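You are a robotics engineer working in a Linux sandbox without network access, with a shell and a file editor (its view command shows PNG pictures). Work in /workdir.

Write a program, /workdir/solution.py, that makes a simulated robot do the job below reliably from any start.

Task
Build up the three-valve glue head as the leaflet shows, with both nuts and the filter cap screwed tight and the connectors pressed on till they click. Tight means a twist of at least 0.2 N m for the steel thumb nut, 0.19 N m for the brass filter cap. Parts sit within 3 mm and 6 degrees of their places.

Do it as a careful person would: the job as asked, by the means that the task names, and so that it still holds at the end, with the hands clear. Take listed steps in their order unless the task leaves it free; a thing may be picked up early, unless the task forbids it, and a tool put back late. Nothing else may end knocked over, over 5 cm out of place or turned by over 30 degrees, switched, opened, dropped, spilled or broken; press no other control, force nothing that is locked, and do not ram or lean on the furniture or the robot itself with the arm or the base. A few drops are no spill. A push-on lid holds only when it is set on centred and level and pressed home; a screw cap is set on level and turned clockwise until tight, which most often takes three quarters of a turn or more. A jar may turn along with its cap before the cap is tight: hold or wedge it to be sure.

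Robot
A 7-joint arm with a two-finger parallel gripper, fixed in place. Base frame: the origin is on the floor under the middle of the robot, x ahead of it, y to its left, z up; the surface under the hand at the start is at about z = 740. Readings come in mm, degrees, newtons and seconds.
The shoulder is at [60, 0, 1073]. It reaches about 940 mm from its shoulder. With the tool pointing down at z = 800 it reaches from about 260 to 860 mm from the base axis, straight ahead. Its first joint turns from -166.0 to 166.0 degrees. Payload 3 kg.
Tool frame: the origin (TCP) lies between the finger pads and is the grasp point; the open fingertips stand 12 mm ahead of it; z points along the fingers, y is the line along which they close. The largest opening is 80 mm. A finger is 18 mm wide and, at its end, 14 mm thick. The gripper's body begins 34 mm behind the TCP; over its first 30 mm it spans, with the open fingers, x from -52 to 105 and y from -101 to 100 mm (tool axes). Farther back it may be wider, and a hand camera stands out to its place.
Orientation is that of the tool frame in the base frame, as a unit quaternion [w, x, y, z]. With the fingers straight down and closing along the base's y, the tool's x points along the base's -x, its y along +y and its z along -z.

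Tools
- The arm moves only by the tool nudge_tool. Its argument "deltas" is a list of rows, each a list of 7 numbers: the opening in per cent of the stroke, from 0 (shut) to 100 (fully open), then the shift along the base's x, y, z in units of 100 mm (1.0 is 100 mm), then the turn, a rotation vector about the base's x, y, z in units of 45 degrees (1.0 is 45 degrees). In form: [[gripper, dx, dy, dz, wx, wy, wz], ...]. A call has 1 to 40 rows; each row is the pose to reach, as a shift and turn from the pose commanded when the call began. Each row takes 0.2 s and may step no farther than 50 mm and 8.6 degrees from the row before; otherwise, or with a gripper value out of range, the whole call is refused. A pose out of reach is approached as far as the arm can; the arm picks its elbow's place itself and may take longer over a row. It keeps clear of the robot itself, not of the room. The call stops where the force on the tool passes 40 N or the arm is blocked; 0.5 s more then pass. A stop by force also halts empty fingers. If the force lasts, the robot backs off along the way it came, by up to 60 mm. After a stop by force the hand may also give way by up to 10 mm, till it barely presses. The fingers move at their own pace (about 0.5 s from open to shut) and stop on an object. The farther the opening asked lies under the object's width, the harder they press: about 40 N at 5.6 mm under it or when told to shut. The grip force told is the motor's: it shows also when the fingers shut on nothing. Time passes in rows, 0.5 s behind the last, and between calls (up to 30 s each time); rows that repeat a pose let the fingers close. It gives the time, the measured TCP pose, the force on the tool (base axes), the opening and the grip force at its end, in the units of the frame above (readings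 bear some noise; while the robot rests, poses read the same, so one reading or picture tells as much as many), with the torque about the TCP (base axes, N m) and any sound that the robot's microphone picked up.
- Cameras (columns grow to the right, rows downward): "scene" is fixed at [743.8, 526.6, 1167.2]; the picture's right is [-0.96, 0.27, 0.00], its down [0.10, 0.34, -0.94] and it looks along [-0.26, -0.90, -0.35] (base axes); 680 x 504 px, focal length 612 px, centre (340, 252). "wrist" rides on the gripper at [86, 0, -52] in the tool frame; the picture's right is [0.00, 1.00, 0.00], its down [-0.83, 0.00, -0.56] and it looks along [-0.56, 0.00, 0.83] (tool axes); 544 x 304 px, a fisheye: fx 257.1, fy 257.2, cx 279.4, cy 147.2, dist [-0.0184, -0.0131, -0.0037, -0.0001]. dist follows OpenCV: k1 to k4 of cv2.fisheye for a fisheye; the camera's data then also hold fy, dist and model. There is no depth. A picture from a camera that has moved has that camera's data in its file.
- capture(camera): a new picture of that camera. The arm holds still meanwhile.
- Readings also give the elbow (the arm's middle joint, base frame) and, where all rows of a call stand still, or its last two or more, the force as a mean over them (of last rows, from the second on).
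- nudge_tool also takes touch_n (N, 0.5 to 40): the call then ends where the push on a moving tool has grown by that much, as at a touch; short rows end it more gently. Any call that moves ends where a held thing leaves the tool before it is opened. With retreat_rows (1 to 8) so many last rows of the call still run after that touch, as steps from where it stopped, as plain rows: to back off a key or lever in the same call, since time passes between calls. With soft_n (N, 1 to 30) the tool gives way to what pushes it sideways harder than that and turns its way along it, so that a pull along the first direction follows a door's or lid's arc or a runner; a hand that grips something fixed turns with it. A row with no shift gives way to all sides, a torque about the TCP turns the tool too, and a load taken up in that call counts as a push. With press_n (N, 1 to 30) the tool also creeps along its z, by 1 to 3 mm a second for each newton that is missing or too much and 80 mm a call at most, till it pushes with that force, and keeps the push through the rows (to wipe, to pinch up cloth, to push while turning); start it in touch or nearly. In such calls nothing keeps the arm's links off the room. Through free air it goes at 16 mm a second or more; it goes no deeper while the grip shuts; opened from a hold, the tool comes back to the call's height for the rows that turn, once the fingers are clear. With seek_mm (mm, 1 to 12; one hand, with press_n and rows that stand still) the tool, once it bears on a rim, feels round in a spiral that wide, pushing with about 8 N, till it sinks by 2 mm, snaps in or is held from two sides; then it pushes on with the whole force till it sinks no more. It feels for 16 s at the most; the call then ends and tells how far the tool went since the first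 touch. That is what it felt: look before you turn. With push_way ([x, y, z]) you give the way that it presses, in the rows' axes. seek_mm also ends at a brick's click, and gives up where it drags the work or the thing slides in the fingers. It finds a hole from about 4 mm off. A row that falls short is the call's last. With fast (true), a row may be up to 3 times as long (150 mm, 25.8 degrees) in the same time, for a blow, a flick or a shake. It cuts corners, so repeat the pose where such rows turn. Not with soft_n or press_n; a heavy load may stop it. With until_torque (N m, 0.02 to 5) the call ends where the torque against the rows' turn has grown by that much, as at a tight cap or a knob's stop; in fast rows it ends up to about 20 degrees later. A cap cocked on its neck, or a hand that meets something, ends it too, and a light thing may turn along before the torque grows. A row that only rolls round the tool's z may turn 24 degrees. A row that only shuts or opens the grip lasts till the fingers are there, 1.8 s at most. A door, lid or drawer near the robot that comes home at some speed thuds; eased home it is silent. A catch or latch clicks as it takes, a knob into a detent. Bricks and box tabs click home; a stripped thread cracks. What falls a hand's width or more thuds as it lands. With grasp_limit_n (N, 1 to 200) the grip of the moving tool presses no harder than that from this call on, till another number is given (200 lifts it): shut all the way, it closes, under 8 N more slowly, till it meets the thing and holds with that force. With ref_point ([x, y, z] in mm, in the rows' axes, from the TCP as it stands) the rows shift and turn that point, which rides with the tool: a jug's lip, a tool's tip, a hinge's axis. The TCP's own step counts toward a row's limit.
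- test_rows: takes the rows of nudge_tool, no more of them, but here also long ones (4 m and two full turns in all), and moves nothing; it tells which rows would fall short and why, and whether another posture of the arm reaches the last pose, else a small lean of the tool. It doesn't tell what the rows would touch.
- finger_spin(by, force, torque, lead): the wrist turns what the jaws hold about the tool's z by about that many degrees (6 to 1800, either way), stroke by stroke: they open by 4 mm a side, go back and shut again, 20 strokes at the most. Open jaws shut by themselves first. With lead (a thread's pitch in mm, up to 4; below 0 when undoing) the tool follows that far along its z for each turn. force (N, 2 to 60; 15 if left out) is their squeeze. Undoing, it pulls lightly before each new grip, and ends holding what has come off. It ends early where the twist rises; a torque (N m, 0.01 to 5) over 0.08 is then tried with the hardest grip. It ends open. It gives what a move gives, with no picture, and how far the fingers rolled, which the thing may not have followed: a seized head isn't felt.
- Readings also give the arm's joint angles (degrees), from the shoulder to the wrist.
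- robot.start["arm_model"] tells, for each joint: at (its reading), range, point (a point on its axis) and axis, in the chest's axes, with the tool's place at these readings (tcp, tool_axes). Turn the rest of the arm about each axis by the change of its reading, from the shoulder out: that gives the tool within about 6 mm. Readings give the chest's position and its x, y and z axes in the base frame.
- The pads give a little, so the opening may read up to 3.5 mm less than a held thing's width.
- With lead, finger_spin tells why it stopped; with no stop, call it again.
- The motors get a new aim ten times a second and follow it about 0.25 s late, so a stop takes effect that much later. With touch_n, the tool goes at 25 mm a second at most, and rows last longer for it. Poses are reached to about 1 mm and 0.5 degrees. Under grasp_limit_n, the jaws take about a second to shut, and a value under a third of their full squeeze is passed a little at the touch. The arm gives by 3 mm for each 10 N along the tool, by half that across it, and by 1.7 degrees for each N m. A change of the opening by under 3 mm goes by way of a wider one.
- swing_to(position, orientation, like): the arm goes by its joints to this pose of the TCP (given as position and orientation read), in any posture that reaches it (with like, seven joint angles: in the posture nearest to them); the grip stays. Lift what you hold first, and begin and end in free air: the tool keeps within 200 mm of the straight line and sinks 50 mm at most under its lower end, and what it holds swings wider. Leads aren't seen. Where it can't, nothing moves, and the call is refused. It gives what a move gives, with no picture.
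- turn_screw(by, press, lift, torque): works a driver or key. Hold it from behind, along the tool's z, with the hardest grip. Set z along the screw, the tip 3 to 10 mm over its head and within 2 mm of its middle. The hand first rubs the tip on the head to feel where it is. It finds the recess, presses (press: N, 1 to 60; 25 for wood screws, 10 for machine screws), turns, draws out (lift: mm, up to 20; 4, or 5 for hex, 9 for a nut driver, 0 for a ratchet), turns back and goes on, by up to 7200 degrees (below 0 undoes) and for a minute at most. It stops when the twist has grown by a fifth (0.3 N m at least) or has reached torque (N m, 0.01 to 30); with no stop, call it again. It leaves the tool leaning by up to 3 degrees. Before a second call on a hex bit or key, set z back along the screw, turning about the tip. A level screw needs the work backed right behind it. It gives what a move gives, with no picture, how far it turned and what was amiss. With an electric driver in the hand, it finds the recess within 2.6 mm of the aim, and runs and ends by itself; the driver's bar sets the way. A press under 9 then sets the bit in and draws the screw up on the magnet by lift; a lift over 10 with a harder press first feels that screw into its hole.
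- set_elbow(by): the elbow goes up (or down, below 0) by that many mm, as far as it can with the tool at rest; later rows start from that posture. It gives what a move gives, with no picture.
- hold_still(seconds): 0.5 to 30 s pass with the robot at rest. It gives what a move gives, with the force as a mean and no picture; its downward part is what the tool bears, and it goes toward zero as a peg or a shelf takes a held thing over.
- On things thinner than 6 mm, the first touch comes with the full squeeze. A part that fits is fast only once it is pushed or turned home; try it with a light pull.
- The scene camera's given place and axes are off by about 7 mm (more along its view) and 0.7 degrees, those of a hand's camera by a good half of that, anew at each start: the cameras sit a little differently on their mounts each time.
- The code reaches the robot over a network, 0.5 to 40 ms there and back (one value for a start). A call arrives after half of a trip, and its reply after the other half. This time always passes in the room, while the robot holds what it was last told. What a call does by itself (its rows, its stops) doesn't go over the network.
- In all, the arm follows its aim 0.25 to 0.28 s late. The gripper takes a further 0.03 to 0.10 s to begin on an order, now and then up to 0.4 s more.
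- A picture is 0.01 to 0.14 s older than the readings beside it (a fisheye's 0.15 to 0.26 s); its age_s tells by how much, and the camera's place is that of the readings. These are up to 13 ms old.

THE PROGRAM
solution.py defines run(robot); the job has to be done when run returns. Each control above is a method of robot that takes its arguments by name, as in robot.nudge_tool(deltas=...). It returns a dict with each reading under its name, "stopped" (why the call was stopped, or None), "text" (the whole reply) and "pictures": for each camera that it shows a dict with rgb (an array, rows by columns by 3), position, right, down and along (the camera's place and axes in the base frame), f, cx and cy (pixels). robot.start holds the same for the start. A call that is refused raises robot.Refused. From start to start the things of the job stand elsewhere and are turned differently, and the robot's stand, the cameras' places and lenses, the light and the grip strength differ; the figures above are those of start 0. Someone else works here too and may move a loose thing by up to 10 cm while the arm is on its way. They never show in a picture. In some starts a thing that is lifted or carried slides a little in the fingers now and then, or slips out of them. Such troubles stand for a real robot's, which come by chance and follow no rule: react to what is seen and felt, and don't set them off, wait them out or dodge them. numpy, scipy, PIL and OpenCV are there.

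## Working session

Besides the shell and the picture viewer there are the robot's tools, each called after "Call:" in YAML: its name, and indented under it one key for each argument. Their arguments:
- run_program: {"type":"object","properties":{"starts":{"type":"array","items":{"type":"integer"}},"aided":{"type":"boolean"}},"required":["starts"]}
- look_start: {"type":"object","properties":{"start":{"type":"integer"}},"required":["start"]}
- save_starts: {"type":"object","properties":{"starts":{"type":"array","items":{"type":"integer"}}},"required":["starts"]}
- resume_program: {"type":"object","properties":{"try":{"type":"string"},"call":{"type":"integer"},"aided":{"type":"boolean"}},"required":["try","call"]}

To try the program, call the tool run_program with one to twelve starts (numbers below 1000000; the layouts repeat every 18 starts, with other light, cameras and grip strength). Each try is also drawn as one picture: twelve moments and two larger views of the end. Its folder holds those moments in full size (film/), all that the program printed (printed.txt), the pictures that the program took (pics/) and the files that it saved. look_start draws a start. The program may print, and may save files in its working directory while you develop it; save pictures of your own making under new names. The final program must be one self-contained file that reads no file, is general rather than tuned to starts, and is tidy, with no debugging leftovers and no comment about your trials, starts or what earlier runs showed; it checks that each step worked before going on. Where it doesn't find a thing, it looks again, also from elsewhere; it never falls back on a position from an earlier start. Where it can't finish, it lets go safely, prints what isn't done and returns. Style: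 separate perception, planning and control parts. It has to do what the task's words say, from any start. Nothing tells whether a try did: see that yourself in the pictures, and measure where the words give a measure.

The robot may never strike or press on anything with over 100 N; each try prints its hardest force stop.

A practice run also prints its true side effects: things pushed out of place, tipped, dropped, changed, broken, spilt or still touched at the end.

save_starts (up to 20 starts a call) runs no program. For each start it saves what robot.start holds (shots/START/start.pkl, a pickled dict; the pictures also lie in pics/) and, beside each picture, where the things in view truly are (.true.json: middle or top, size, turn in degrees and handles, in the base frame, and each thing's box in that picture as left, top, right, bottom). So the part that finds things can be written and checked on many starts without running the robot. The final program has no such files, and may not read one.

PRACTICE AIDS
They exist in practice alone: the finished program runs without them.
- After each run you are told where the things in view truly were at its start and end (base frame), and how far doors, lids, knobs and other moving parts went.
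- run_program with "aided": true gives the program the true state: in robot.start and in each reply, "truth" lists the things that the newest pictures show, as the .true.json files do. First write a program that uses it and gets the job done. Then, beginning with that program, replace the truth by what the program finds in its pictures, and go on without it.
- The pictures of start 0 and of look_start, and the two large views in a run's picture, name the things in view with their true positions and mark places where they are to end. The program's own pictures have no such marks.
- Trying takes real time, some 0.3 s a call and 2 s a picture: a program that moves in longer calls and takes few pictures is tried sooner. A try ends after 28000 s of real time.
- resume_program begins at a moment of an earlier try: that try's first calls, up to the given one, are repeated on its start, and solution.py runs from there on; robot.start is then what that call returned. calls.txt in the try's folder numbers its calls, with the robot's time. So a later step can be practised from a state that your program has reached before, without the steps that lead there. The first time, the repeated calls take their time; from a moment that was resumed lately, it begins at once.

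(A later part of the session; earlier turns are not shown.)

```bash
cd /workdir/runs/025_start24; n=$(grep -n "CHECKPOINT plunger 2" log.txt | head -1 | cut -d: -f1); tail -n +$n log.txt | grep -v "settle<" | cut -c1-210 | sed 's/^\[ *\([0-9]*\) *[0-9]*s\]/\1/; s/  */ /g' | head -150
```

```text
140 CHECKPOINT plunger 2
140 PLAN plunger at [-277. 146. 29.] tilt 0: roll -46 lean 0 op 28 c 3 -> roll -55 lean 0 op 20 c 0 seat
142 follow<travel<take n12 p[-277.8 145.5 98.9] q7 -37 F[1. 0. 0.] Tz 0.01 w 19.9 g 0 t 212 
143 open<take n2 p[-277.6 145.6 98.8] q7 -37 F[ 0. 0. -0.] Tz 0.06 w 27.9 g 0 t 213 
144 view v031 take
144 confirm take plunger [-278. 147. 29.] True 0.84(0.84) truth-seen [ 0.8 -0.3 -0.2] tilt 0 dyaw 0
145 approach<take n6 p[-277.7 146.6 52.9] q7 -37 F[0. 0. 0.] Tz -0.01 w 27.9 g 0 t 216 {'touch_n': 8} 
146 move<approach<take n3 p[-277.3 146.6 47. ] q7 -37 F[-0. 1. 0.] Tz 0.03 w 27.9 g 0 t 217 {'touch_n': 8} 
147 squeeze<take n2 p[-277.3 146.8 47.3] q7 -37 F[ 0. -0. 0.] Tz -0.01 w 10.9 g 36 t 218 {'grasp_limit_n': 35.0} 
149 follow<travel<seat n28 p[ 43.2 9.1 179.8] q7 -48 F[-2. -2. 1.] Tz 0.00 w 0.0 g 28 t 223 heard: thud / stopped in row 22: the held thing left the tool
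149 TROUBLE plunger 2 the part slipped out of the fingers
150 unload<withdraw n3 p[ 42.1 10.2 178.8] q7 -48 F[-0. 0. -0.] Tz -0.03 w 0.0 g 28 t 225 
151 open<withdraw n2 p[ 42.1 10.2 178.8] q7 -48 F[ 0. -0. -0.] Tz 0.04 w 8.0 g 0 t 226 
152 move<rise<withdraw n2 p[ 41.8 9.7 190.7] q7 -49 F[ 1. 0. -0.] Tz 0.02 w 8.0 g 0 t 227 
152 CHECKPOINT plunger 2
154 follow<view<circle<seek n7 p[ 42.2 32.2 160.9] q7 -14 F[ 0. 0. -0.] Tz -0.03 w 9.8 g 0 t 229 
155 view v032 view<circle<seek
157 follow<view<circle<seek n11 p[ 25.6 -10. 160.5] q7 -57 F[-0. 0. 0.] Tz -0.02 w 9.8 g 0 t 232 
158 view v033 view<circle<seek
160 follow<view<circle<seek n10 p[ 55.1 -38.4 161.7] q7 -102 F[-0. 0. -0.] Tz 0.00 w 9.8 g 0 t 234 
161 view v034 view<circle<seek
161 refit on_seat<seek plunger share 0.68 [-0.2 -0.2 -6. -0.8 0.7 0. ] (no truth near)
161 PLAN plunger at [65. 0. 65.] tilt 1: roll 65 lean 1 op 28 c 5 -> roll 65 lean 0 op 20 c 0 seat
162 UNREACHABLE travel<take [590. 46. 824. 1. 1. 65.] strain 0 would fall short: row 8, 9, 10, 11 (row 8: joint 7 at its end (1 is at the shoulder); short by 1.0 mm and 70.0 degrees; another po
162 TROUBLE plunger 2 the hand cannot get there
162 CHECKPOINT plunger 2
162 PLAN plunger at [65. 0. 65.] tilt 1: roll 75 lean 1 op 28 c 7 -> roll 75 lean 0 op 20 c 1 seat
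163 UNREACHABLE travel<take [590. 46. 824. 1. 1. 75.] strain 1 would fall short: row 8, 9, 10, 11, 12 (row 8: joint 7 at its end (1 is at the shoulder); short by 1.0 mm and 80.0 degrees; anothe
163 TROUBLE plunger 2 the hand cannot get there
163 CHECKPOINT plunger 2
163 PLAN plunger at [65. 0. 65.] tilt 1: roll -125 lean 6 op 28 c 6 -> roll -120 lean 5 op 20 c 3 seat
165 follow<travel<take n10 p[ 66.1 0.8 133.5] q7 -120 F[ 0. -0. -0.] Tz -0.01 w 9.8 g 0 t 238 
166 open<take n2 p[ 66.1 0.8 133.5] q7 -120 F[-0. 0. -0.] Tz 0.02 w 28.2 g 0 t 239 
167 view v035 take
167 confirm take plunger [66. 1. 65.] True 0.41(0.41) (no truth near)
168 approach<take n6 p[66.6 0.6 89.2] q7 -117 F[ 1. -0. 0.] Tz 0.00 w 28.2 g 0 t 242 {'touch_n': 8} 
169 move<approach<take n3 p[67. 0.8 83.2] q7 -117 F[ 1. -0. 1.] Tz 0.01 w 28.2 g 0 t 243 {'touch_n': 8} 
170 squeeze<take n2 p[67. 0.8 83.3] q7 -117 F[-0. 0. 0.] Tz 0.04 w 0.1 g 28 t 244 {'grasp_limit_n': 35.0} 
170 TROUBLE plunger 2 the fingers closed to 0.1 mm
171 open<withdraw n2 p[67. 0.8 83.3] q7 -117 F[-0. 0. 0.] Tz 0.01 w 8.0 g 0 t 245 
172 move<rise<withdraw n9 p[ 66.7 1.1 190.5] q7 -124 F[-0. -0. 0.] Tz 0.00 w 8.0 g 0 t 247 
172 CHECKPOINT plunger 2
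174 follow<view<circle<seek n8 p[ 55. -39.1 161.1] q7 -103 F[-1. 0. -0.] Tz -0.01 w 10.0 g 0 t 250 
175 view v036 view<circle<seek
177 follow<view<circle<seek n8 p[ 32.3 -23.5 161.5] q7 -70 F[ 0. -0. 0.] Tz -0.01 w 10.0 g 0 t 252 
178 view v037 view<circle<seek
180 follow<view<circle<seek n14 p[ 41.6 33. 160.7] q7 -14 F[ 0. -0. 0.] Tz -0.03 w 10.0 g 0 t 255 
181 view v038 view<circle<seek
181 refit on_seat<seek plunger share 0.68 [-0.1 0.5 -6.6 0.5 0.9 0. ] (no truth near)
181 PLAN plunger at [65. 0. 65.] tilt 1: roll -55 lean 6 op 28 c 4 -> roll -55 lean 5 op 20 c 3 seat
183 follow<travel<take n9 p[ 66.1 0.5 132.9] q7 -53 F[ 0. -0. -0.] Tz -0.01 w 10.0 g 0 t 258 
184 open<take n2 p[ 66.1 0.5 132.9] q7 -53 F[0. 0. 0.] Tz 0.00 w 28.2 g 0 t 259 
185 view v039 take
185 confirm take plunger [66. -1. 65.] True 0.38(0.38) (no truth near)
186 approach<take n6 p[67.3 -1.6 88.2] q7 -51 F[-1. -0. 0.] Tz -0.01 w 28.2 g 0 t 262 {'touch_n': 8} 
187 move<approach<take n3 p[65.7 -2.1 83.6] q7 -51 F[1. 0. 0.] Tz 0.05 w 28.2 g 0 t 263 {'touch_n': 8} 
189 squeeze<take n2 p[66.6 -0.8 83.8] q7 -50 F[-0. 0. 0.] Tz 0.01 w 0.0 g 28 t 265 {'grasp_limit_n': 35.0} 
189 TROUBLE plunger 2 the fingers closed to 0.0 mm
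190 open<withdraw n2 p[66.6 -0.9 83.8] q7 -50 F[-0. 0. 0.] Tz 0.01 w 8.1 g 0 t 266 
191 move<rise<withdraw n9 p[ 66.4 -0.9 189.6] q7 -57 F[-0. 0. 1.] Tz 0.01 w 8.1 g 0 t 269 
191 CHECKPOINT plunger 2
193 follow<view<circle<seek n7 p[ 42. 32.5 161.1] q7 -13 F[-0. -0. 0.] Tz 0.04 w 9.9 g 0 t 271 
194 view v040 view<circle<seek
196 follow<view<circle<seek n11 p[ 26. -10.3 161.6] q7 -57 F[ 0. -0. -0.] Tz 0.02 w 9.9 g 0 t 274 
197 view v041 view<circle<seek
199 follow<view<circle<seek n10 p[ 54.8 -39.2 160.6] q7 -102 F[-0. -0. 0.] Tz 0.00 w 9.9 g 0 t 276 
200 view v042 view<circle<seek
200 refit on_seat<seek plunger share 0.62 [-0. 0.1 -7.5 0.2 0.8 0. ] (no truth near)
200 PLAN plunger at [65. 0. 64.] tilt 1: roll -70 lean 6 op 28 c 8 -> roll -70 lean 5 op 20 c 3 seat
202 follow<travel<take n14 p[ 66.3 0.2 132.7] q7 -67 F[-0. -0. -0.] Tz 0.00 w 9.9 g 0 t 280 
203 open<take n2 p[ 66.3 0.1 132.8] q7 -67 F[-0. -0. -0.] Tz 0.01 w 27.9 g 0 t 281 
204 view v043 take
204 confirm take plunger [65. -0. 64.] True 0.37(0.37) (no truth near)
205 approach<take n6 p[65. -0.3 87.1] q7 -64 F[-1. 1. -1.] Tz 0.01 w 27.9 g 0 t 284 {'touch_n': 8} 
206 move<approach<take n3 p[65.8 -1.2 82.6] q7 -64 F[ 1. -1. -0.] Tz 0.00 w 27.9 g 0 t 285 {'touch_n': 8} 
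208 squeeze<take n2 p[66. 0.1 82.9] q7 -64 F[ 0. -0. 0.] Tz -0.01 w 0.2 g 28 t 288 {'grasp_limit_n': 35.0} 
208 TROUBLE plunger 2 the fingers closed to 0.2 mm
209 open<withdraw n2 p[65.9 0. 82.7] q7 -64 F[-1. 0. 2.] Tz 0.00 w 7.9 g 0 t 289 
210 move<rise<withdraw n9 p[ 65.4 0.4 189.5] q7 -71 F[-0. -0. 0.] Tz 0.03 w 7.9 g 0 t 291 
210 CHECKPOINT plunger 2
212 follow<view<circle<seek n9 p[ 42.1 31.8 160.8] q7 -13 F[ 0. 0. -0.] Tz -0.03 w 10.0 g 0 t 294 
213 view v044 view<circle<seek
215 follow<view<circle<seek n11 p[ 26.4 -10.7 160.8] q7 -56 F[-0. 0. 0.] Tz 0.00 w 10.0 g 0 t 296 
216 view v045 view<circle<seek
218 follow<view<circle<seek n10 p[ 55.4 -38.3 161.2] q7 -102 F[-0. -0. 0.] Tz 0.00 w 10.0 g 0 t 299 
219 view v046 view<circle<seek
219 refit on_seat<seek plunger share 0.60 [ 0.1 0. -8.1 0.4 0.3 0. ] (no truth near)
219 PLAN plunger at [65. -0. 63.] tilt 0: roll -45 lean 10 op 28 c 7 -> roll -45 lean 10 op 20 c 6 seat
221 follow<travel<take n17 p[ 65.6 -0.9 132.3] q7 -47 F[-0. -0. -0.] Tz -0.03 w 10.0 g 0 t 303 
222 open<take n2 p[ 65.6 -0.9 132.3] q7 -47 F[ 0. 0. -0.] Tz 0.00 w 28.2 g 0 t 305 
223 view v047 take
223 confirm take plunger [66. -0. 63.] True 0.34(0.34) (no truth near)
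224 approach<take n6 p[67.2 -1.5 86.3] q7 -44 F[0. 0. 0.] Tz 0.01 w 28.2 g 0 t 308 {'touch_n': 8} 
225 move<approach<take n3 p[65.8 -1.3 82. ] q7 -43 F[-0. -1. 0.] Tz -0.01 w 28.2 g 0 t 309 {'touch_n': 8} 
227 squeeze<take n2 p[66.4 -0.7 82.1] q7 -44 F[-1. -0. 0.] Tz 0.15 w 12.3 g 36 t 311 {'grasp_limit_n': 35.0} 
229 follow<travel<seat n6 p[67. -3.1 91.6] q7 -45 F[-2. 1. 3.] Tz 0.01 w 0.1 g 28 t 312 stopped in row 3: force passed its limit at 46 N (the readings are from after the stop)
229 TROUBLE plunger 2 the part slipped out of the fingers
230 unload<withdraw n3 p[66.5 -2. 82.9] q7 -44 F[-0. -0. 1.] Tz -0.01 w 0.1 g 28 t 313 
231 open<withdraw n2 p[66.5 -2. 82.8] q7 -44 F[-0. 0. 0.] Tz 0.00 w 8.2 g 0 t 314 
232 move<rise<withdraw n9 p[ 65.7 -2. 190.1] q7 -52 F[-1. -1. -1.] Tz -0.04 w 8.2 g 0 t 317 
232 CHECKPOINT plunger 2
234 follow<view<circle<seek n7 p[ 42.5 33.1 160.9] q7 -11 F[-0. 0. -0.] Tz 0.00 w 10.0 g 0 t 319 
235 view v048 view<circle<seek
237 follow<view<circle<seek n11 p[ 25.7 -10.6 161.2] q7 -56 F[-0. -0. 0.] Tz 0.00 w 10.0 g 0 t 321 
238 view v049 view<circle<seek
240 follow<view<circle<seek n10 p[ 55.7 -39.3 161.3] q7 -102 F[-0. -0. 0.] Tz 0.00 w 10.0 g 0 t 324 
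241 view v050 view<circle<seek
241 refit on_seat<seek plunger share 0.65 [ 0.2 -0.1 -7.9 -0.5 0.1 0. ] (no truth near)
241 PLAN plunger at [65. 0. 63.] tilt 1: roll -45 lean 10 op 28 c 7 -> roll -45 lean 10 op 20 c 6 seat
243 follow<travel<take n17 p[ 66.1 -0.6 131.7] q7 -45 F[ 0. -0. -0.] Tz -0.02 w 10.0 g 0 t 329 
244 open<take n2 p[ 66.1 -0.6 131.7] q7 -45 F[-0. 0. -0.] Tz -0.02 w 28.1 g 0 t 330 
245 view v051 take
245 confirm take plunger [65. 0. 63.] True 0.40(0.40) (no truth near)
246 approach<take n6 p[65.7 -0.1 87.4] q7 -42 F[-1. 1. 0.] Tz 0.00 w 28.1 g 0 t 332 {'touch_n': 8} 
247 move<approach<take n3 p[65.5 -1. 81.3] q7 -41 F[ 0. -0. -0.] Tz -0.02 w 28.1 g 0 t 334 {'touch_n': 8} 
250 squeeze<take n2 p[66.2 -0.6 81.9] q7 -41 F[ 0. -0. 0.] Tz -0.24 w 12.5 g 36 t 337 {'grasp_limit_n': 35.0} 
252 follow<travel<seat n5 p[66.2 -0.5 81.9] q7 -41 F[ 5. -0. 0.] Tz 0.06 w 12.5 g 36 t 338 stopped in row 3: force passed its limit at 46 N (the readings are from after the stop)
252 TROUBLE plunger 2 the arm was stopped on its way (stopped in row 3: the force on the tool passed its limit at 46 N (the readings are from after the stop); the commanded pose is now the measured one
252 CHECKPOINT plunger 2
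254 follow<travel<seat n5 p[66.2 -0.5 82. ] q7 -41 F[ 4. -0. -0.] Tz -0.14 w 12.5 g 36 t 339 stopped in row 3: force passed its limit at 51 N (the readings are from after the stop)
254 TROUBLE plunger 2 the arm was stopped on its way (stopped in row 3: the force on the tool passed its limit at 51 N (the readings are from after the stop); the commanded pose is now the measured one
254 CHECKPOINT plunger 2
256 follow<travel<seat n5 p[66.2 -0.5 82. ] q7 -41 F[ 6. -0. -0.] Tz 0.06 w 12.5 g 36 t 340 stopped in row 3: force passed its limit at 47 N (the readings are from after the stop)
256 TROUBLE plunger 2 the arm was stopped on its way (stopped in row 3: the force on the tool passed its limit at 47 N (the readings are from after the stop); the commanded pose is now the measured one
256 CHECKPOINT plunger 2
258 follow<travel<seat n5 p[66.2 -0.5 82.1] q7 -41 F[ 5. -1. -0.] Tz -0.12 w 12.5 g 36 t 341 stopped in row 3: force passed its limit at 50 N (the readings are from after the stop)
258 TROUBLE plunger 2 the arm was stopped on its way (stopped in row 3: the force on the tool passed its limit at 50 N (the readings are from after the stop); the commanded pose is now the measured one
258 CHECKPOINT plunger 2
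260 follow<travel<seat n5 p[66.2 -0.6 82.2] q7 -41 F[5. 0. 1.] Tz 0.07 w 12.6 g 36 t 342 stopped in row 3: force passed its limit at 60 N (the readings are from after the stop)
260 TROUBLE plunger 2 the arm was stopped on its way (stopped in row 3: the force on the tool passed its limit at 60 N (the readings are from after the stop); the commanded pose is now the measured one
260 CHECKPOINT plunger 2
262 follow<travel<seat n5 p[64.1 -3. 86.3] q7 -41 F[-2. 0. 2.] Tz -0.04 w 0.0 g 28 t 343 stopped in row 3: force passed its limit at 62 N (the readings are from after the stop)
262 TROUBLE plunger 2 the part slipped out of the fingers
263 unload<withdraw n3 p[66.5 -2.2 83.1] q7 -41 F[ 0. -0. 0.] Tz 0.01 w 0.0 g 28 t 344 
264 open<withdraw n2 p[66.5 -2.1 83. ] q7 -41 F[-0. 0. 0.] Tz -0.01 w 8.2 g 0 t 345 
265 move<rise<withdraw n9 p[ 66.8 -2.3 190.8] q7 -50 F[ 0. 1. -0.] Tz 0.00 w 8.2 g 0 t 348 
265 CHECKPOINT plunger 2
267 follow<view<circle<seek n7 p[ 41.7 32.6 160.8] q7 -11 F[ 0. -0. 0.] Tz -0.05 w 9.9 g 0 t 350 
268 view v052 view<circle<seek
270 follow<view<circle<seek n11 p[ 26.1 -9.8 160.6] q7 -56 F[-0. 0. 0.] Tz 0.02 w 9.9 g 0 t 352 
271 view v053 view<circle<seek
273 follow<view<circle<seek n10 p[ 54.6 -39.5 160.8] q7 -101 F[-0. 0. 0.] Tz -0.02 w 9.9 g 0 t 355 
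274 view v054 view<circle<seek
274 refit on_seat<seek plunger share 0.65 [ 0.3 -0.2 -8.1 -0.3 0.1 0. ] (no truth near)
274 PLAN plunger at [65. -0. 63.] tilt 0: roll -45 lean 10 op 28 c 7 -> roll -45 lean 10 op 20 c 6 seat
276 follow<travel<take n17 p[ 65.4 -0.9 131.8] q7 -44 F[-0. -0. 0.] Tz -0.01 w 9.9 g 0 t 360 
277 open<take n2 p[ 65.4 -0.9 131.7] q7 -44 F[ 0. -0. -0.] Tz 0.00 w 27.8 g 0 t 361 
278 view v055 take
278 confirm take plunger [65. 0. 63.] True 0.37(0.37) (no truth near)
279 approach<take n6 p[66.1 -0.2 87.3] q7 -41 F[-0. -0. 1.] Tz 0.02 w 27.8 g 0 t 364 {'touch_n': 8} 
```

```bash
cd /workdir; cat > dev/lg.sh <<'E'
#!/bin/bash
# lg.sh RUN FROMCALL TOCALL [grep -v pattern]
sed 's/^\[ *\([0-9]*\) *[0-9]*s\]/\1/; s/  */ /g; s/\. / /g; s/\.\]/]/g; s/-0\b/0/g; s/\[ /[/g' /workdir/runs/$1/log.txt | awk -v a=$2 -v b=$3 '$1>=a && $1<=b' | grep -v "settle<" | grep -Ev "${4:-^$}" | cut -c1-${W:-190}
E
chmod +x dev/lg.sh; grep -n "reach\|short" runs/024_start0/printed.txt | cut -c1-300 | head -5; dev/lg.sh 025_start21 0 400 "^[0-9]+ (follow|open|move|unload|view|insert|squeeze|CHECK|approach)" | head -70
```

```text
2:{'stopped': None, 'text': 'every row is in reach', 'every row is in reach': '', 'truth': [{'name': 'small blue seal', 'centre': [692.0, -70.0, 744.0], 'size': [26.0, 26.0, 8.0], 'yaw': 132.0, 'tilt': 0, 'foot_top_z': [740.0, 748.0]}, {'name': 'plunger needle', 'centre': [780.0, -203.0, 769.0], 'si
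3:{'stopped': None, 'text': 'would fall short: row 8, 9, 10, 11 (row 8: joint 2, 7 at its end (1 is at the shoulder); short by 2.0 mm and 86.0 degrees; another posture of the arm reaches the last pose)', 'would fall short': 'row 8, 9, 10, 11 (row 8: joint 2, 7 at its end (1 is at the shoulder); shor
17:     every row is in reach
19:     every row is in reach
21:     every row is in reach
29 UNREACHABLE view<survey [440 560 926 0 0 -180] strain 5 would fall short: row 8, 9, 10 (row 8: joint 7 at its end (1 is at the shoulder); short by 4.0 mm and 45.0 degrees; another posture
30 UNREACHABLE view<survey [427 541 927 8 -6 -180] strain 5 would fall short: row 8, 9, 10 (row 8: joint 7 at its end (1 is at the shoulder); short by 4.0 mm and 39.0 degrees; another postur
31 UNREACHABLE view<survey [452 579 921 -8 6 -180] strain 5 would fall short: row 8, 9, 10 (row 8: joint 7 at its end (1 is at the shoulder); short by 5.0 mm and 49.0 degrees; another postur
32 UNREACHABLE view<survey [414 523 924 17 -11 -180] strain 5 would fall short: row 8, 9, 10 (row 8: joint 7 at its end (1 is at the shoulder); short by 3.0 mm and 32.0 degrees; another post
47 candidates bar [('0.78', array([58., 135., 5]), 0), ('0.54', array([67., 135., 5]), 0), ('0.51', array([48., 134., 5]), 0), ('0.45', array([76., 135., 5]), 0)]
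47 candidates cap [('0.73', array([343., 100., 21]), 0)]
47 candidates tube [('0.81', array([75., 82., 26]), 0), ('0.74', array([-58., 198., 26]), 0), ('0.73', array([-174., 173., 26]), 0)]
47 candidates seal [('0.76', array([-180., -64., 4]), 0), ('0.74', array([-357., -162., 4]), 0), ('0.73', array([-300., -23., 4]), 0)]
47 candidates rack [('0.60', array([-202., 87., 14]), 0), ('0.60', array([-202., 87., 14]), 0), ('0.58', array([-204., 87., 14]), 0), ('0.41', array([-217., 92., 14]), 0)]
47 candidates coil [('0.64', array([408., -150., 17]), 0), ('0.57', array([423., 191., 17]), 0), ('0.56', array([423., 192., 17]), 0), ('0.56', array([446., 204., 17]), 0)]
47 candidates connector [('0.56', array([-49., -120., 12]), 0), ('0.56', array([-49., -120., 12]), 0), ('0.56', array([145., -77., 12]), 0), ('0.47', array([-40., -115., 12]), 0)]
47 candidates nut [('0.59', array([-68., 140., 8]), 0), ('0.57', array([173., -194., 8]), 0), ('0.15', array([240., 261., 8]), 0)]
47 candidates filter []
47 PLAN seal at [-180 -64 4] tilt 0: roll -45 lean 0 op 42 c 0 -> roll -46 lean 0 op 34 c 0 seat
51 confirm take seal [-180 -64 4] True 0.63(0.58) truth-seen [0 0.5 0 ] tilt 0 dyaw 0
53 TROUBLE seal 0 the fingers met something on their way down
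63 confirm review<examine<look_ tube [75 81 26] True 0.87(0.74) truth-seen [1.1 0.2 0.4] tilt 0 dyaw 0
63 confirm review<examine<look_ tube [-173 172 26] True 0.84(0.73) truth-seen [0.5 0.2 0.4] tilt 0 dyaw 0
63 confirm review<examine<look_ seal [-358 -162 4] True 0.82(0.74) truth-seen [0.2 0.2 0 ] tilt 0 dyaw 0
63 confirm review<examine<look_ seal [-300 -23 4] True 0.87(0.81) truth-seen [0.1 -1 0 ] tilt 0 dyaw 0
63 confirm review<examine<look_ connector [-49 -120 12] True 0.59(0.64) 0.35(0.55) 0.33(0.54) 0.32(0.46) truth-seen [0.9 0.7 0.3] tilt 0 dyaw -1
63 confirm review<examine<look_ nut [-68 140 8] True 0.65(0.72) 
63 confirm review<examine<look_ plunger [-160 74 29] True 0.77(0.77) truth-seen [0.3 0.4 0.1] tilt 0 dyaw 0
63 confirm review<examine<look_ plunger [-203 88 29] True 0.74(0.74) truth-seen [0.4 0.1 0.1] tilt 0 dyaw 0
63 confirm review<examine<look_ plunger [-246 101 29] True 0.79(0.79) truth-seen [0.6 0.5 0.2] tilt 0 dyaw 0
63 candidates seal [('0.63', array([-180., -64., 4]), 0)]
63 candidates filter [('0.72', array([-184., -17., 23]), 0)]
63 PLAN seal at [-358 -162 4] tilt 0: roll -43 lean 0 op 42 c 0 -> roll -41 lean 0 op 34 c 0 seat
67 confirm take seal [-358 -162 4] True 0.77(0.69) truth-seen [0 0.2 0 ] tilt 0 dyaw 0
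73 slide seal None truth-seen [0.1 -1 0 ] tilt 0 dyaw 0
80 refit on_seat<inspect<seat seal share 0.76 [0.5 0.4 0.2 0 0.3 0 ] truth-seen [0.4 -1.6 0.2] tilt 0 dyaw 0
80 PLAN seal at [-300 -23 4] tilt 0: roll -44 lean 0 op 42 c 2 -> roll -37 lean 0 op 34 c 30 seat
84 confirm take seal [-300 -23 4] True 0.77(0.68) truth-seen [0.4 0.9 0 ] tilt 0 dyaw 0
90 slide seal [-3.4 0 0.9 0 0.6 0 ] truth-seen [0.2 0.1 0.4] tilt 1 dyaw 0
90 TROUBLE seal 1 it has slid in the fingers
108 confirm review<examine<look_ seal [-179 -64 4] True 0.85(0.76) truth-seen [0.5 0.2 0 ] tilt 0 dyaw 0
108 confirm review<examine<look_ filter [-184 -17 23] True 0.47(0.56) truth-seen [0.6 0.6 0.1] tilt 0 dyaw 0
108 candidates seal [('0.68', array([-331., -195., 4]), 0)]
108 PLAN seal at [-331 -195 4] tilt 0: roll -43 lean 0 op 42 c 0 -> roll -37 lean 0 op 34 c 30 seat
112 confirm take seal [-331 -195 4] True 0.73(0.66) truth-seen [0.7 0.3 0 ] tilt 0 dyaw 0
120 slide seal None truth-seen [0.3 0.3 0.2] tilt 1 dyaw 0
130 refit on_seat<inspect<seat seal share 0.70 [0.5 0.3 0.3 0.1 0.4 0 ] truth-seen [0.3 0.8 0.3] tilt 0 dyaw 0
130 PLAN seal at [-179 -64 4] tilt 0: roll 25 lean 0 op 42 c 2 -> roll 68 lean 0 op 34 c 1 seat
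134 confirm take seal [-180 -64 4] True 0.53(0.47) truth-seen [0.2 0.9 0 ] tilt 0 dyaw 0
140 slide seal None truth-seen [0.3 0.1 0.4] tilt 0 dyaw 0
147 refit on_seat<inspect<seat seal share 0.72 [0.1 0.1 0 0.3 0.3 0 ] truth-seen [0.3 0.6 0 ] tilt 0 dyaw 0
147 PLAN plunger at [-160 74 29] tilt 0: roll -45 lean 0 op 28 c 7 -> roll -46 lean 0 op 20 c 0 seat
151 confirm take plunger [-160 74 29] True 0.74(0.74) truth-seen [0.5 0.5 0.1] tilt 0 dyaw 0
157 slide plunger None truth-seen [0 0.5 0.1] tilt 0 dyaw 0
166 refit on_seat<inspect<seat plunger share 0.54 [0.2 0.1 0.3 0.8 0.1 0 ] truth-seen [0.2 0.3 0.5] tilt 0 dyaw 0
166 PLAN plunger at [-203 88 29] tilt 0: roll -7 lean 10 op 28 c 13 -> roll -72 lean 10 op 20 c 24 seat
170 confirm take plunger [-203 88 29] True 0.74(0.74) truth-seen [0.5 0.6 0.1] tilt 0 dyaw 0
176 slide plunger None truth-seen [0.2 0.4 0.2] tilt 1 dyaw 0
183 refit on_seat<inspect<seat plunger share 0.54 [0 0 0.2 1.2 0 0 ] truth-seen [0.1 0.8 0.4] tilt 0 dyaw 0
183 PLAN plunger at [-246 101 29] tilt 0: roll -5 lean 20 op 28 c 20 -> roll -37 lean 20 op 20 c 13 seat
187 confirm take plunger [-247 101 29] True 0.69(0.69) truth-seen [0.6 0.7 0.2] tilt 0 dyaw 0
193 slide plunger None truth-seen [0.5 0.4 0.1] tilt 0 dyaw 0
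200 refit on_seat<inspect<seat plunger share 0.70 [0.1 0.1 0.2 0.7 0.6 0 ] truth-seen [0.6 -1.2 0.4] tilt 0 dyaw 0
200 PLAN tube at [75 81 26] tilt 0: roll -19 lean 0 op 35 c 1 -> roll -21 lean 0 op 27 c 0 seat
204 confirm take tube [75 82 26] True 0.77(0.65) truth-seen [0.8 -1.1 0.4] tilt 0 dyaw 0
213 slide tube None truth-seen [0.2 -1.1 0 ] tilt 0 dyaw 0
220 refit on_seat<inspect<seat tube share 0.63 [0.4 0.1 0.3 0.1 0.3 0 ] truth-seen [0.1 0.9 0.3] tilt 0 dyaw 0
220 PLAN tube at [-58 198 26] tilt 0: roll -11 lean 35 op 35 c 28 -> roll -77 lean 35 op 35 c 222 TABLE
224 confirm take tube [-58 199 26] True 0.52(0.56) truth-seen [0.4 -1.4 0.4] tilt 0 dyaw 0
226 TROUBLE tube 1 the fingers met something on their way down
233 confirm review<examine<look_ bar [58 136 5] True 0.95(0.87) 0.53(0.55) 0.64(0.63) 0.65(0.63) 0.53(0.56) truth-seen [0.2 0.6 0.1] tilt 0 dyaw 0
233 confirm review<examine<look_ tube [-174 174 26] True 0.78(0.67) truth-seen [0 -1.1 0.4] tilt 0 dyaw 0
233 confirm review<examine<look_ rack [-202 88 14] True 0.79(0.77) 0.47(0.57) 0.53(0.58) 0.64(0.60) 0.61(0.54) 
233 confirm review<examine<look_ nut [-68 141 8] True 0.67(0.66) 
233 candidates tube [('0.83', array([-58., 199., 26]), 0), ('0.28', array([-61., 212., 11]), 96)]
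```

```bash
cd /workdir; dev/lg.sh 025_start21 48 54 "view|confirm"; echo; dev/lg.sh 025_start21 88 100 "view|confirm|cand"; echo;  dev/lg.sh 025_start21 220 240 "view|confirm|cand" | head -24; dev/lg.sh 025_start21 240 400 | grep -E "PLAN|approach" | head -12; cd dev; H=0 SC=1 C=2 python3 vw.py 025_start21 21 22 23 41
```

```text
49 follow<travel<take n24 p[-179.7 -64.3 63 ] q7 -31 F[0 0 0] Tz 0.00 w 9.2 g 0 t 80 
50 open<take n2 p[-179.7 -64.3 63 ] q7 -31 F[0 0 0] Tz 0.01 w 42.0 g 0 t 81 
52 approach<take n6 p[-179.7 -64.2 39.2] q7 -30 F[0 0 0] Tz 0.00 w 42.0 g 0 t 83 {'touch_n': 8} stopped in row 4: force changed by as much as was asked
53 unload<approach<take n3 p[-179.7 -64.2 39.4] q7 -30 F[0 0 0] Tz 0.04 w 42.0 g 0 t 84 
53 TROUBLE seal 0 the fingers met something on their way down
54 move<rise<withdraw n12 p[-180.5 -63.9 190.6] q7 -34 F[0 0 0] Tz 0.00 w 42.0 g 0 t 87 
54 CHECKPOINT seal 0

89 follow<travel<seat n27 p[0.6 0.2 95.9] q7 -27 F[0 0 -1] Tz 0.01 w 24.5 g 33 t 139 
90 slide seal [-3.4 0 0.9 0 0.6 0 ] truth-seen [0.2 0.1 0.4] tilt 1 dyaw 0
90 TROUBLE seal 1 it has slid in the fingers
90 CHECKPOINT seal 1
92 follow<travel<set_down n28 p[-330 -195 45.1] q7 -25 F[0 0 0] Tz 0.00 w 24.5 g 33 t 146 
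93 approach<set_down n4 p[-330.4 -195.3 18.8] q7 -24 F[0 0 0] Tz 0.01 w 24.5 g 33 t 148 {'touch_n': 8} 
94 move<approach<set_down n3 p[-330.6 -194.1 14.1] q7 -24 F[0 0 0] Tz 0.02 w 24.5 g 33 t 149 {'touch_n': 8} 
97 unload<let_go<set_down n3 p[-330.2 -195.1 14.4] q7 -24 F[0 0 0] Tz 0.02 w 24.5 g 33 t 152 
98 open<let_go<set_down n2 p[-330.2 -195.1 14.4] q7 -24 F[0 0 0] Tz 0.00 w 41.3 g 0 t 154 
99 move<rise<let_go<set_down n5 p[-330.4 -195 63.8] q7 -26 F[0 0 0] Tz 0.01 w 41.3 g 0 t 155 
99 CHECKPOINT seal 1

220 refit on_seat<inspect<seat tube share 0.63 [0.4 0.1 0.3 0.1 0.3 0 ] truth-seen [0.1 0.9 0.3] tilt 0 dyaw 0
220 CHECKPOINT tube 1
220 PLAN tube at [-58 198 26] tilt 0: roll -11 lean 35 op 35 c 28 -> roll -77 lean 35 op 35 c 222 TABLE
222 follow<travel<take n12 p[-56.1 196 81.7] q7 -9 F[0 0 0] Tz 0.02 w 27.1 g 0 t 337 
223 open<take n2 p[-56.1 196 81.7] q7 -9 F[0 0 0] Tz 0.00 w 35.3 g 0 t 338 
225 approach<take n6 p[-56.5 198.9 53.3] q7 -10 F[-1 1 0] Tz 0.03 w 35.3 g 0 t 341 {'touch_n': 8} the forearm leant on something, up to 34 N / stopped in row 6: the arm was blocked (forearm 
226 unload<approach<take n3 p[-56.2 198.5 53.3] q7 -10 F[0 0 0] Tz 0.01 w 35.3 g 0 t 342 the forearm leant on something, up to 10 N
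226 TROUBLE tube 1 the fingers met something on their way down
227 move<rise<withdraw n11 p[-55.8 197.7 189.2] q7 -8 F[1 -1 0] Tz 0.02 w 35.3 g 0 t 345 the forearm leant on something, up to 6 N
227 CHECKPOINT tube 1
233 PLAN tube at [-58 199 26] tilt 0: roll -11 lean 35 op 35 c 29 -> roll -77 lean 35 op 35 c 222 TABLE
235 follow<travel<take n24 p[-56.5 195.7 82.4] q7 -11 F[0 0 0] Tz 0.00 w 10.2 g 0 t 361 
236 open<take n2 p[-56.5 195.7 82.4] q7 -11 F[0 0 0] Tz 0.01 w 35.1 g 0 t 362 
238 approach<take n6 p[-57.5 200.3 53.8] q7 -12 F[-1 0 0] Tz 0.02 w 35.1 g 0 t 365 {'touch_n': 8} the wrist leant on something, up to 38 N / hardest press of base, trunk or arm so far: 32 N 
239 unload<approach<take n3 p[-57.5 200.3 53.8] q7 -12 F[0 0 0] Tz 0.03 w 35.1 g 0 t 366 the forearm leant on something, up to 7 N / hardest press of base, trunk or arm so far: 32 N
239 TROUBLE tube 1 the fingers met something on their way down
240 move<rise<withdraw n11 p[-56.8 200.2 188.1] q7 -10 F[0 -1 0] Tz 0.00 w 35.1 g 0 t 369 the forearm leant on something, up to 6 N / hardest press of base, trunk or arm so far: 32 N
240 CHECKPOINT tube 1
246 PLAN tube at [-58 198 26] tilt 0: roll -6 lean 35 op 35 c 28 -> roll -77 lean 35 op 35 c 222 TABLE
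251 approach<take n6 p[-56.8 199.1 58 ] q7 -4 F[0 1 0] Tz 0.01 w 35.2 g 0 t 388 {'touch_n': 8} the forearm leant on something, up to 41 N / hardest press of base, trunk or arm so far: 32 N /
252 unload<approach<take n3 p[-56.8 199.1 57.9] q7 -4 F[0 0 0] Tz 0.02 w 35.2 g 0 t 390 the forearm leant on something, up to 9 N / hardest press of base, trunk or arm so far: 32 N
259 PLAN tube at [-58 199 26] tilt 0: roll -6 lean 35 op 35 c 28 -> roll -77 lean 35 op 35 c 222 TABLE
264 approach<take n6 p[-58 199.9 58 ] q7 -4 F[0 0 0] Tz 0.01 w 35.3 g 0 t 411 {'touch_n': 8} the forearm leant on something, up to 31 N / hardest press of base, trunk or arm so far: 32 N / s
265 unload<approach<take n3 p[-58 199.9 58 ] q7 -4 F[0 0 0] Tz 0.03 w 35.3 g 0 t 413 the forearm leant on something, up to 7 N / hardest press of base, trunk or arm so far: 32 N
272 PLAN tube at [-58 199 26] tilt 0: roll -6 lean 35 op 35 c 29 -> roll -77 lean 35 op 35 c 222 TABLE
277 approach<take n6 p[-59.4 201.1 57.9] q7 -5 F[0 0 0] Tz 0.02 w 35.0 g 0 t 435 {'touch_n': 8} the forearm leant on something, up to 44 N / hardest press of base, trunk or arm so far: 35 N 
278 unload<approach<take n3 p[-59.4 201.2 57.9] q7 -5 F[0 0 0] Tz 0.04 w 35.0 g 0 t 436 the forearm leant on something, up to 6 N / hardest press of base, trunk or arm so far: 35 N
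285 PLAN tube at [-58 199 26] tilt 0: roll -6 lean 35 op 35 c 28 -> roll -77 lean 35 op 35 c 222 TABLE
290 approach<take n6 p[-57.3 198.9 55.5] q7 -6 F[0 1 -1] Tz 0.00 w 35.1 g 0 t 458 {'touch_n': 8} the forearm leant on something, up to 34 N / hardest press of base, trunk or arm so far: 35 N
291 unload<approach<take n3 p[-57.3 198.6 55.8] q7 -6 F[0 0 0] Tz 0.02 w 35.1 g 0 t 459 the forearm leant on something, up to 10 N / hardest press of base, trunk or arm so far: 35 N
```

View /workdir/runs/025_start21/film.png

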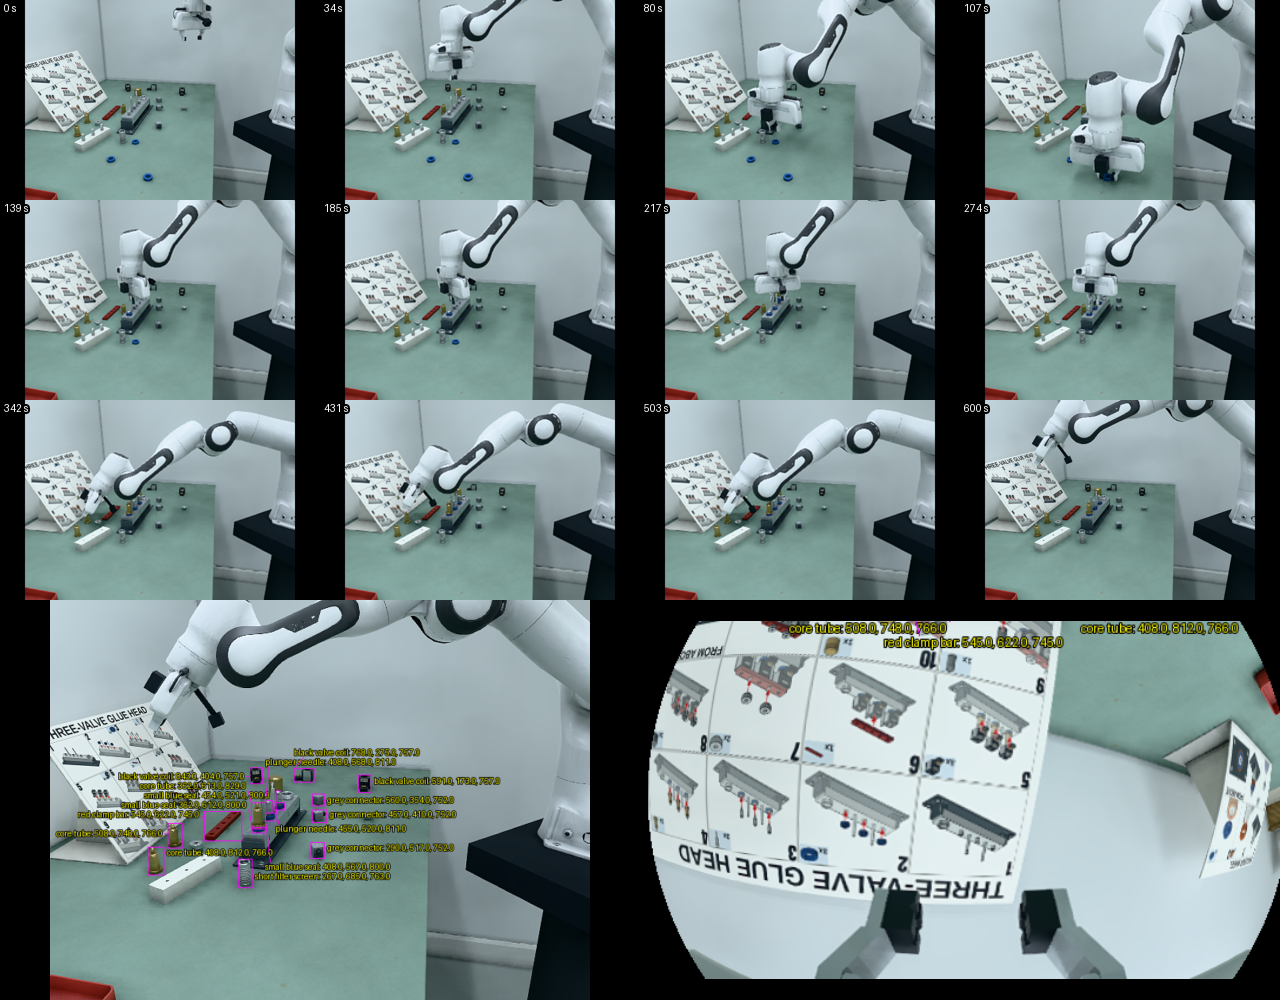

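```bash
cd /workdir; dev/lg.sh 025_start26 0 1000 "^[0-9]+ (follow|open|move|unload|view|insert|squeeze|CHECK|approach|roll|confirm review|UNREACH)" | awk '$1>640' | sed 's/array//g' | cut -c1-170 | head -90
```

```text
651 PLAN connector at [378 48 12] tilt 0: roll -65 lean 0 op 37 c 1 -> roll 3 lean 0 op 29 c 6 seat
652 TROUBLE connector 0 the hand cannot get there
652 PLAN connector at [378 48 12] tilt 0: roll -55 lean 0 op 41 c 40 -> roll 3 lean 0 op 29 c 6 seat
653 TROUBLE connector 0 the hand cannot get there
653 PLAN connector at [378 48 12] tilt 0: roll -75 lean 0 op 41 c 41 -> roll 3 lean 0 op 29 c 6 seat
654 TROUBLE connector 0 the hand cannot get there
654 PLAN connector at [378 48 12] tilt 0: roll 115 lean 0 op 37 c 58 -> roll -177 lean 0 op 29 c 17 seat
655 TROUBLE connector 0 the hand cannot get there
655 PLAN connector at [378 48 12] tilt 0: roll -45 lean 0 op 44 c 80 -> roll 3 lean 0 op 29 c 5 seat
656 TROUBLE connector 0 the hand cannot get there
656 PLAN connector at [378 48 12] tilt 0: roll -85 lean 0 op 44 c 81 -> roll 3 lean 0 op 29 c 7 seat
657 TROUBLE connector 0 the hand cannot get there
657 PLAN connector at [378 48 12] tilt 0: roll 105 lean 0 op 41 c 80 -> roll -177 lean 0 op 29 c 17 seat
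658 TROUBLE connector 0 the hand cannot get there
658 PLAN connector at [140 117 12] tilt 0: roll 54 lean 0 op 44 c 99 -> roll 3 lean 0 op 29 c 6 seat
659 TROUBLE connector 0 the hand cannot get there
659 PLAN connector at [378 48 12] tilt 0: roll 95 lean 0 op 44 c 105 -> roll -177 lean 0 op 29 c 16 seat
660 TROUBLE connector 0 the hand cannot get there
660 PLAN connector at [140 117 12] tilt 0: roll -126 lean 0 op 44 c 113 -> roll -177 lean 0 op 29 c 10 seat
664 confirm take connector [140 116 12] True 0.39(0.51) 0.25(0.40) 0.36(0.37) 0.23(0.39) (no truth near)
667 TROUBLE connector 0 the fingers closed to 27.3 mm
678 candidates connector [('0.72', ([140., 117., 12]), 180), ('0.71', ([140., 117., 12]), 0), ('0.61', ([140., 115., 11]), 90), ('0.56', ([140., 118., 11]), 90)]
678 PLAN connector at [377 49 12] tilt 0: roll -63 lean 10 op 37 c 7 -> roll -45 lean 10 op 37 c 206 TABLE
679 TROUBLE connector 0 the hand cannot get there
679 PLAN connector at [377 49 12] tilt 0: roll -63 lean 10 op 37 c 7 -> roll -43 lean 10 op 37 c 206 TABLE
680 TROUBLE connector 0 the hand cannot get there
680 PLAN connector at [377 49 12] tilt 0: roll -63 lean 20 op 37 c 13 -> roll -45 lean 20 op 37 c 212 TABLE
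681 TROUBLE connector 0 the hand cannot get there
681 PLAN connector at [377 49 12] tilt 0: roll -63 lean 20 op 37 c 13 -> roll -65 lean 20 op 37 c 213 TABLE
682 TROUBLE connector 0 the hand cannot get there
682 PLAN connector at [377 49 12] tilt 0: roll 27 lean 0 op 47 c 32 -> roll -45 lean 0 op 47 c 200 TABLE
683 TROUBLE connector 0 the hand cannot get there
683 PLAN connector at [377 49 12] tilt 0: roll -153 lean 0 op 47 c 33 -> roll -45 lean 0 op 47 c 200 TABLE
684 TROUBLE connector 0 the hand cannot get there
684 PLAN connector at [377 49 12] tilt 0: roll -63 lean 30 op 37 c 19 -> roll -73 lean 30 op 37 c 221 TABLE
685 TROUBLE connector 0 the hand cannot get there
685 PLAN connector at [377 49 12] tilt 0: roll 27 lean 10 op 47 c 38 -> roll -45 lean 10 op 47 c 206 TABLE
686 TROUBLE connector 0 the hand cannot get there
686 PLAN connector at [377 49 12] tilt 0: roll 27 lean 10 op 47 c 38 -> roll -43 lean 10 op 47 c 206 TABLE
690 confirm take connector [378 48 12] True 0.50(0.48) 0.41(0.51) 0.23(0.37) 0.25(0.35) truth-seen [0.4 0.4 0.3] tilt 0 dyaw 1
715 candidates connector [('0.71', ([380., -84., 12]), 0), ('0.69', ([380., -84., 12]), 180), ('0.66', ([380., -85., 11]), 90), ('0.50', ([380., -84., 11]), 90)]
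715 PLAN connector at [380 -84 12] tilt 0: roll -134 lean 0 op 37 c 3 -> roll 3 lean 0 op 29 c 8 seat
719 confirm take connector [379 -84 12] True 0.53(0.46) 0.25(0.39) 0.34(0.47) 0.26(0.41) truth-seen [0.9 0.6 0.3] tilt 0 dyaw -1
727 slide connector None truth-seen [0.4 0.1 0.1] tilt 0 dyaw 0
727 refit locate_coil<seat coil share 0.64 [0 0.4 0.1 0.1 0 0.1] truth-seen [0.3 0.1 0.1] tilt 0 dyaw 0
735 refit on_seat<inspect<seat connector share 0.68 [0.3 0 1.7 1.6 0.5 0.2] truth-seen [0.1 0.3 -1.1] tilt 0 dyaw 0
735 PLAN connector at [351 238 12] tilt 0: roll -26 lean 30 op 37 c 42 -> roll -74 lean 30 op 37 c 221 TABLE
736 TROUBLE connector 1 the hand cannot get there
736 PLAN connector at [351 238 12] tilt 0: roll -16 lean 30 op 41 c 71 -> roll -74 lean 30 op 37 c 221 TABLE
737 TROUBLE connector 1 the hand cannot get there
737 PLAN connector at [351 238 12] tilt 0: roll -206 lean 35 op 37 c 89 -> roll 25 lean 35 op 37 c 223 TABLE
738 TROUBLE connector 1 the hand cannot get there
738 PLAN connector at [351 238 12] tilt 0: roll -206 lean 45 op 37 c 95 -> roll 30 lean 45 op 37 c 229 TABLE
739 TROUBLE connector 1 the hand cannot get there
739 PLAN connector at [351 238 12] tilt 0: roll -6 lean 30 op 44 c 107 -> roll -74 lean 30 op 37 c 221 TABLE
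740 TROUBLE connector 1 the hand cannot get there
740 PLAN connector at [351 238 12] tilt 0: roll -196 lean 35 op 41 c 109 -> roll 25 lean 35 op 37 c 223 TABLE
741 TROUBLE connector 1 the hand cannot get there
741 PLAN connector at [351 238 12] tilt 0: roll -196 lean 45 op 41 c 118 -> roll 30 lean 45 op 37 c 229 TABLE
742 TROUBLE connector 1 the hand cannot get there
742 PLAN connector at [351 238 12] tilt 0: roll -196 lean 25 op 41 c 132 -> roll -110 lean 25 op 37 c 217 TABLE
743 TROUBLE connector 1 the hand cannot get there
743 PLAN connector at [351 238 12] tilt 0: roll -186 lean 30 op 44 c 132 -> roll -110 lean 30 op 37 c 220 TABLE
744 TROUBLE connector 1 the hand cannot get there
744 PLAN connector at [351 238 12] tilt 0: roll -186 lean 40 op 44 c 136 -> roll 25 lean 40 op 37 c 226 TABLE
745 TROUBLE connector 1 the hand cannot get there
745 PLAN connector at [351 238 12] tilt 0: roll -136 lean 45 op 54 c 152 -> roll -45 lean 45 op 47 c 227 TABLE
746 TROUBLE connector 1 the hand cannot get there
746 PLAN connector at [351 238 12] tilt 0: roll -136 lean 35 op 54 c 167 -> roll -45 lean 35 op 47 c 221 TABLE
747 TROUBLE connector 1 the hand cannot get there
747 PLAN connector at [140 117 12] tilt 180: roll -197 lean 15 op 47 c 68 -> roll -106 lean 55 op 47 c 460 TABLE
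748 TROUBLE connector 1 the hand cannot get there
748 PLAN connector at [140 117 12] tilt 180: roll -17 lean 5 op 47 c 34 -> roll -46 lean 5 op 47 c 503 TABLE
752 confirm take connector [140 117 12] True 0.34(0.33) 0.32(0.42) 0.19(0.30) 0.21(0.27) (no truth near)
771 candidates connector [('0.75', ([344., -156., 12]), 180), ('0.73', ([344., -156., 12]), 0), ('0.64', ([344., -157., 11]), 90), ('0.58', ([344., -155., 11]), 90)]
771 PLAN connector at [344 -156 12] tilt 180: roll 44 lean 25 op 37 c 44 -> roll -104 lean 50 op 37 c 429 TABLE
772 TROUBLE connector 1 the hand cannot get there
772 PLAN connector at [344 -156 12] tilt 180: roll -46 lean 25 op 47 c 56 -> roll -104 lean 50 op 47 c 429 TABLE
776 confirm take connector [344 -155 12] True 0.40(0.45) 0.44(0.47) 0.23(0.35) 0.21(0.28) (no truth near)
784 TROUBLE connector 1 the part slipped out of the fingers
798 candidates connector [('0.59', ([359., -35., 12]), 180), ('0.47', ([359., -36., 11]), 90), ('0.43', ([359., -36., 12]), 0), ('0.39', ([357., -35., 11]), 90)]
798 PLAN connector at [359 -35 12] tilt 180: roll -112 lean 25 op 47 c 47 -> roll -104 lean 50 op 47 c 429 TABLE
799 TROUBLE connector 1 the hand cannot get there
799 PLAN connector at [359 -35 12] tilt 180: roll -22 lean 0 op 37 c 1 -> roll -45 lean 0 op 37 c 500 TABLE
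803 confirm take connector [358 -36 12] True 0.35(0.38) 0.21(0.30) 0.18(0.25) 0.21(0.30) (no truth near)
808 TROUBLE connector 1 the part slipped out of the fingers
820 candidates connector [('0.55', ([394., -34., 12]), 180), ('0.47', ([393., -34., 11]), 90), ('0.46', ([395., -33., 11]), 90), ('0.43', ([394., -34., 12]), 0)]
820 PLAN connector at [394 -34 12] tilt 180: roll -141 lean 25 op 47 c 48 -> roll -104 lean 50 op 47 c 429 TABLE
821 TROUBLE connector 1 the hand cannot get there
821 PLAN connector at [394 -34 12] tilt 180: roll 40 lean 25 op 47 c 53 -> roll -104 lean 50 op 47 c 429 TABLE
```

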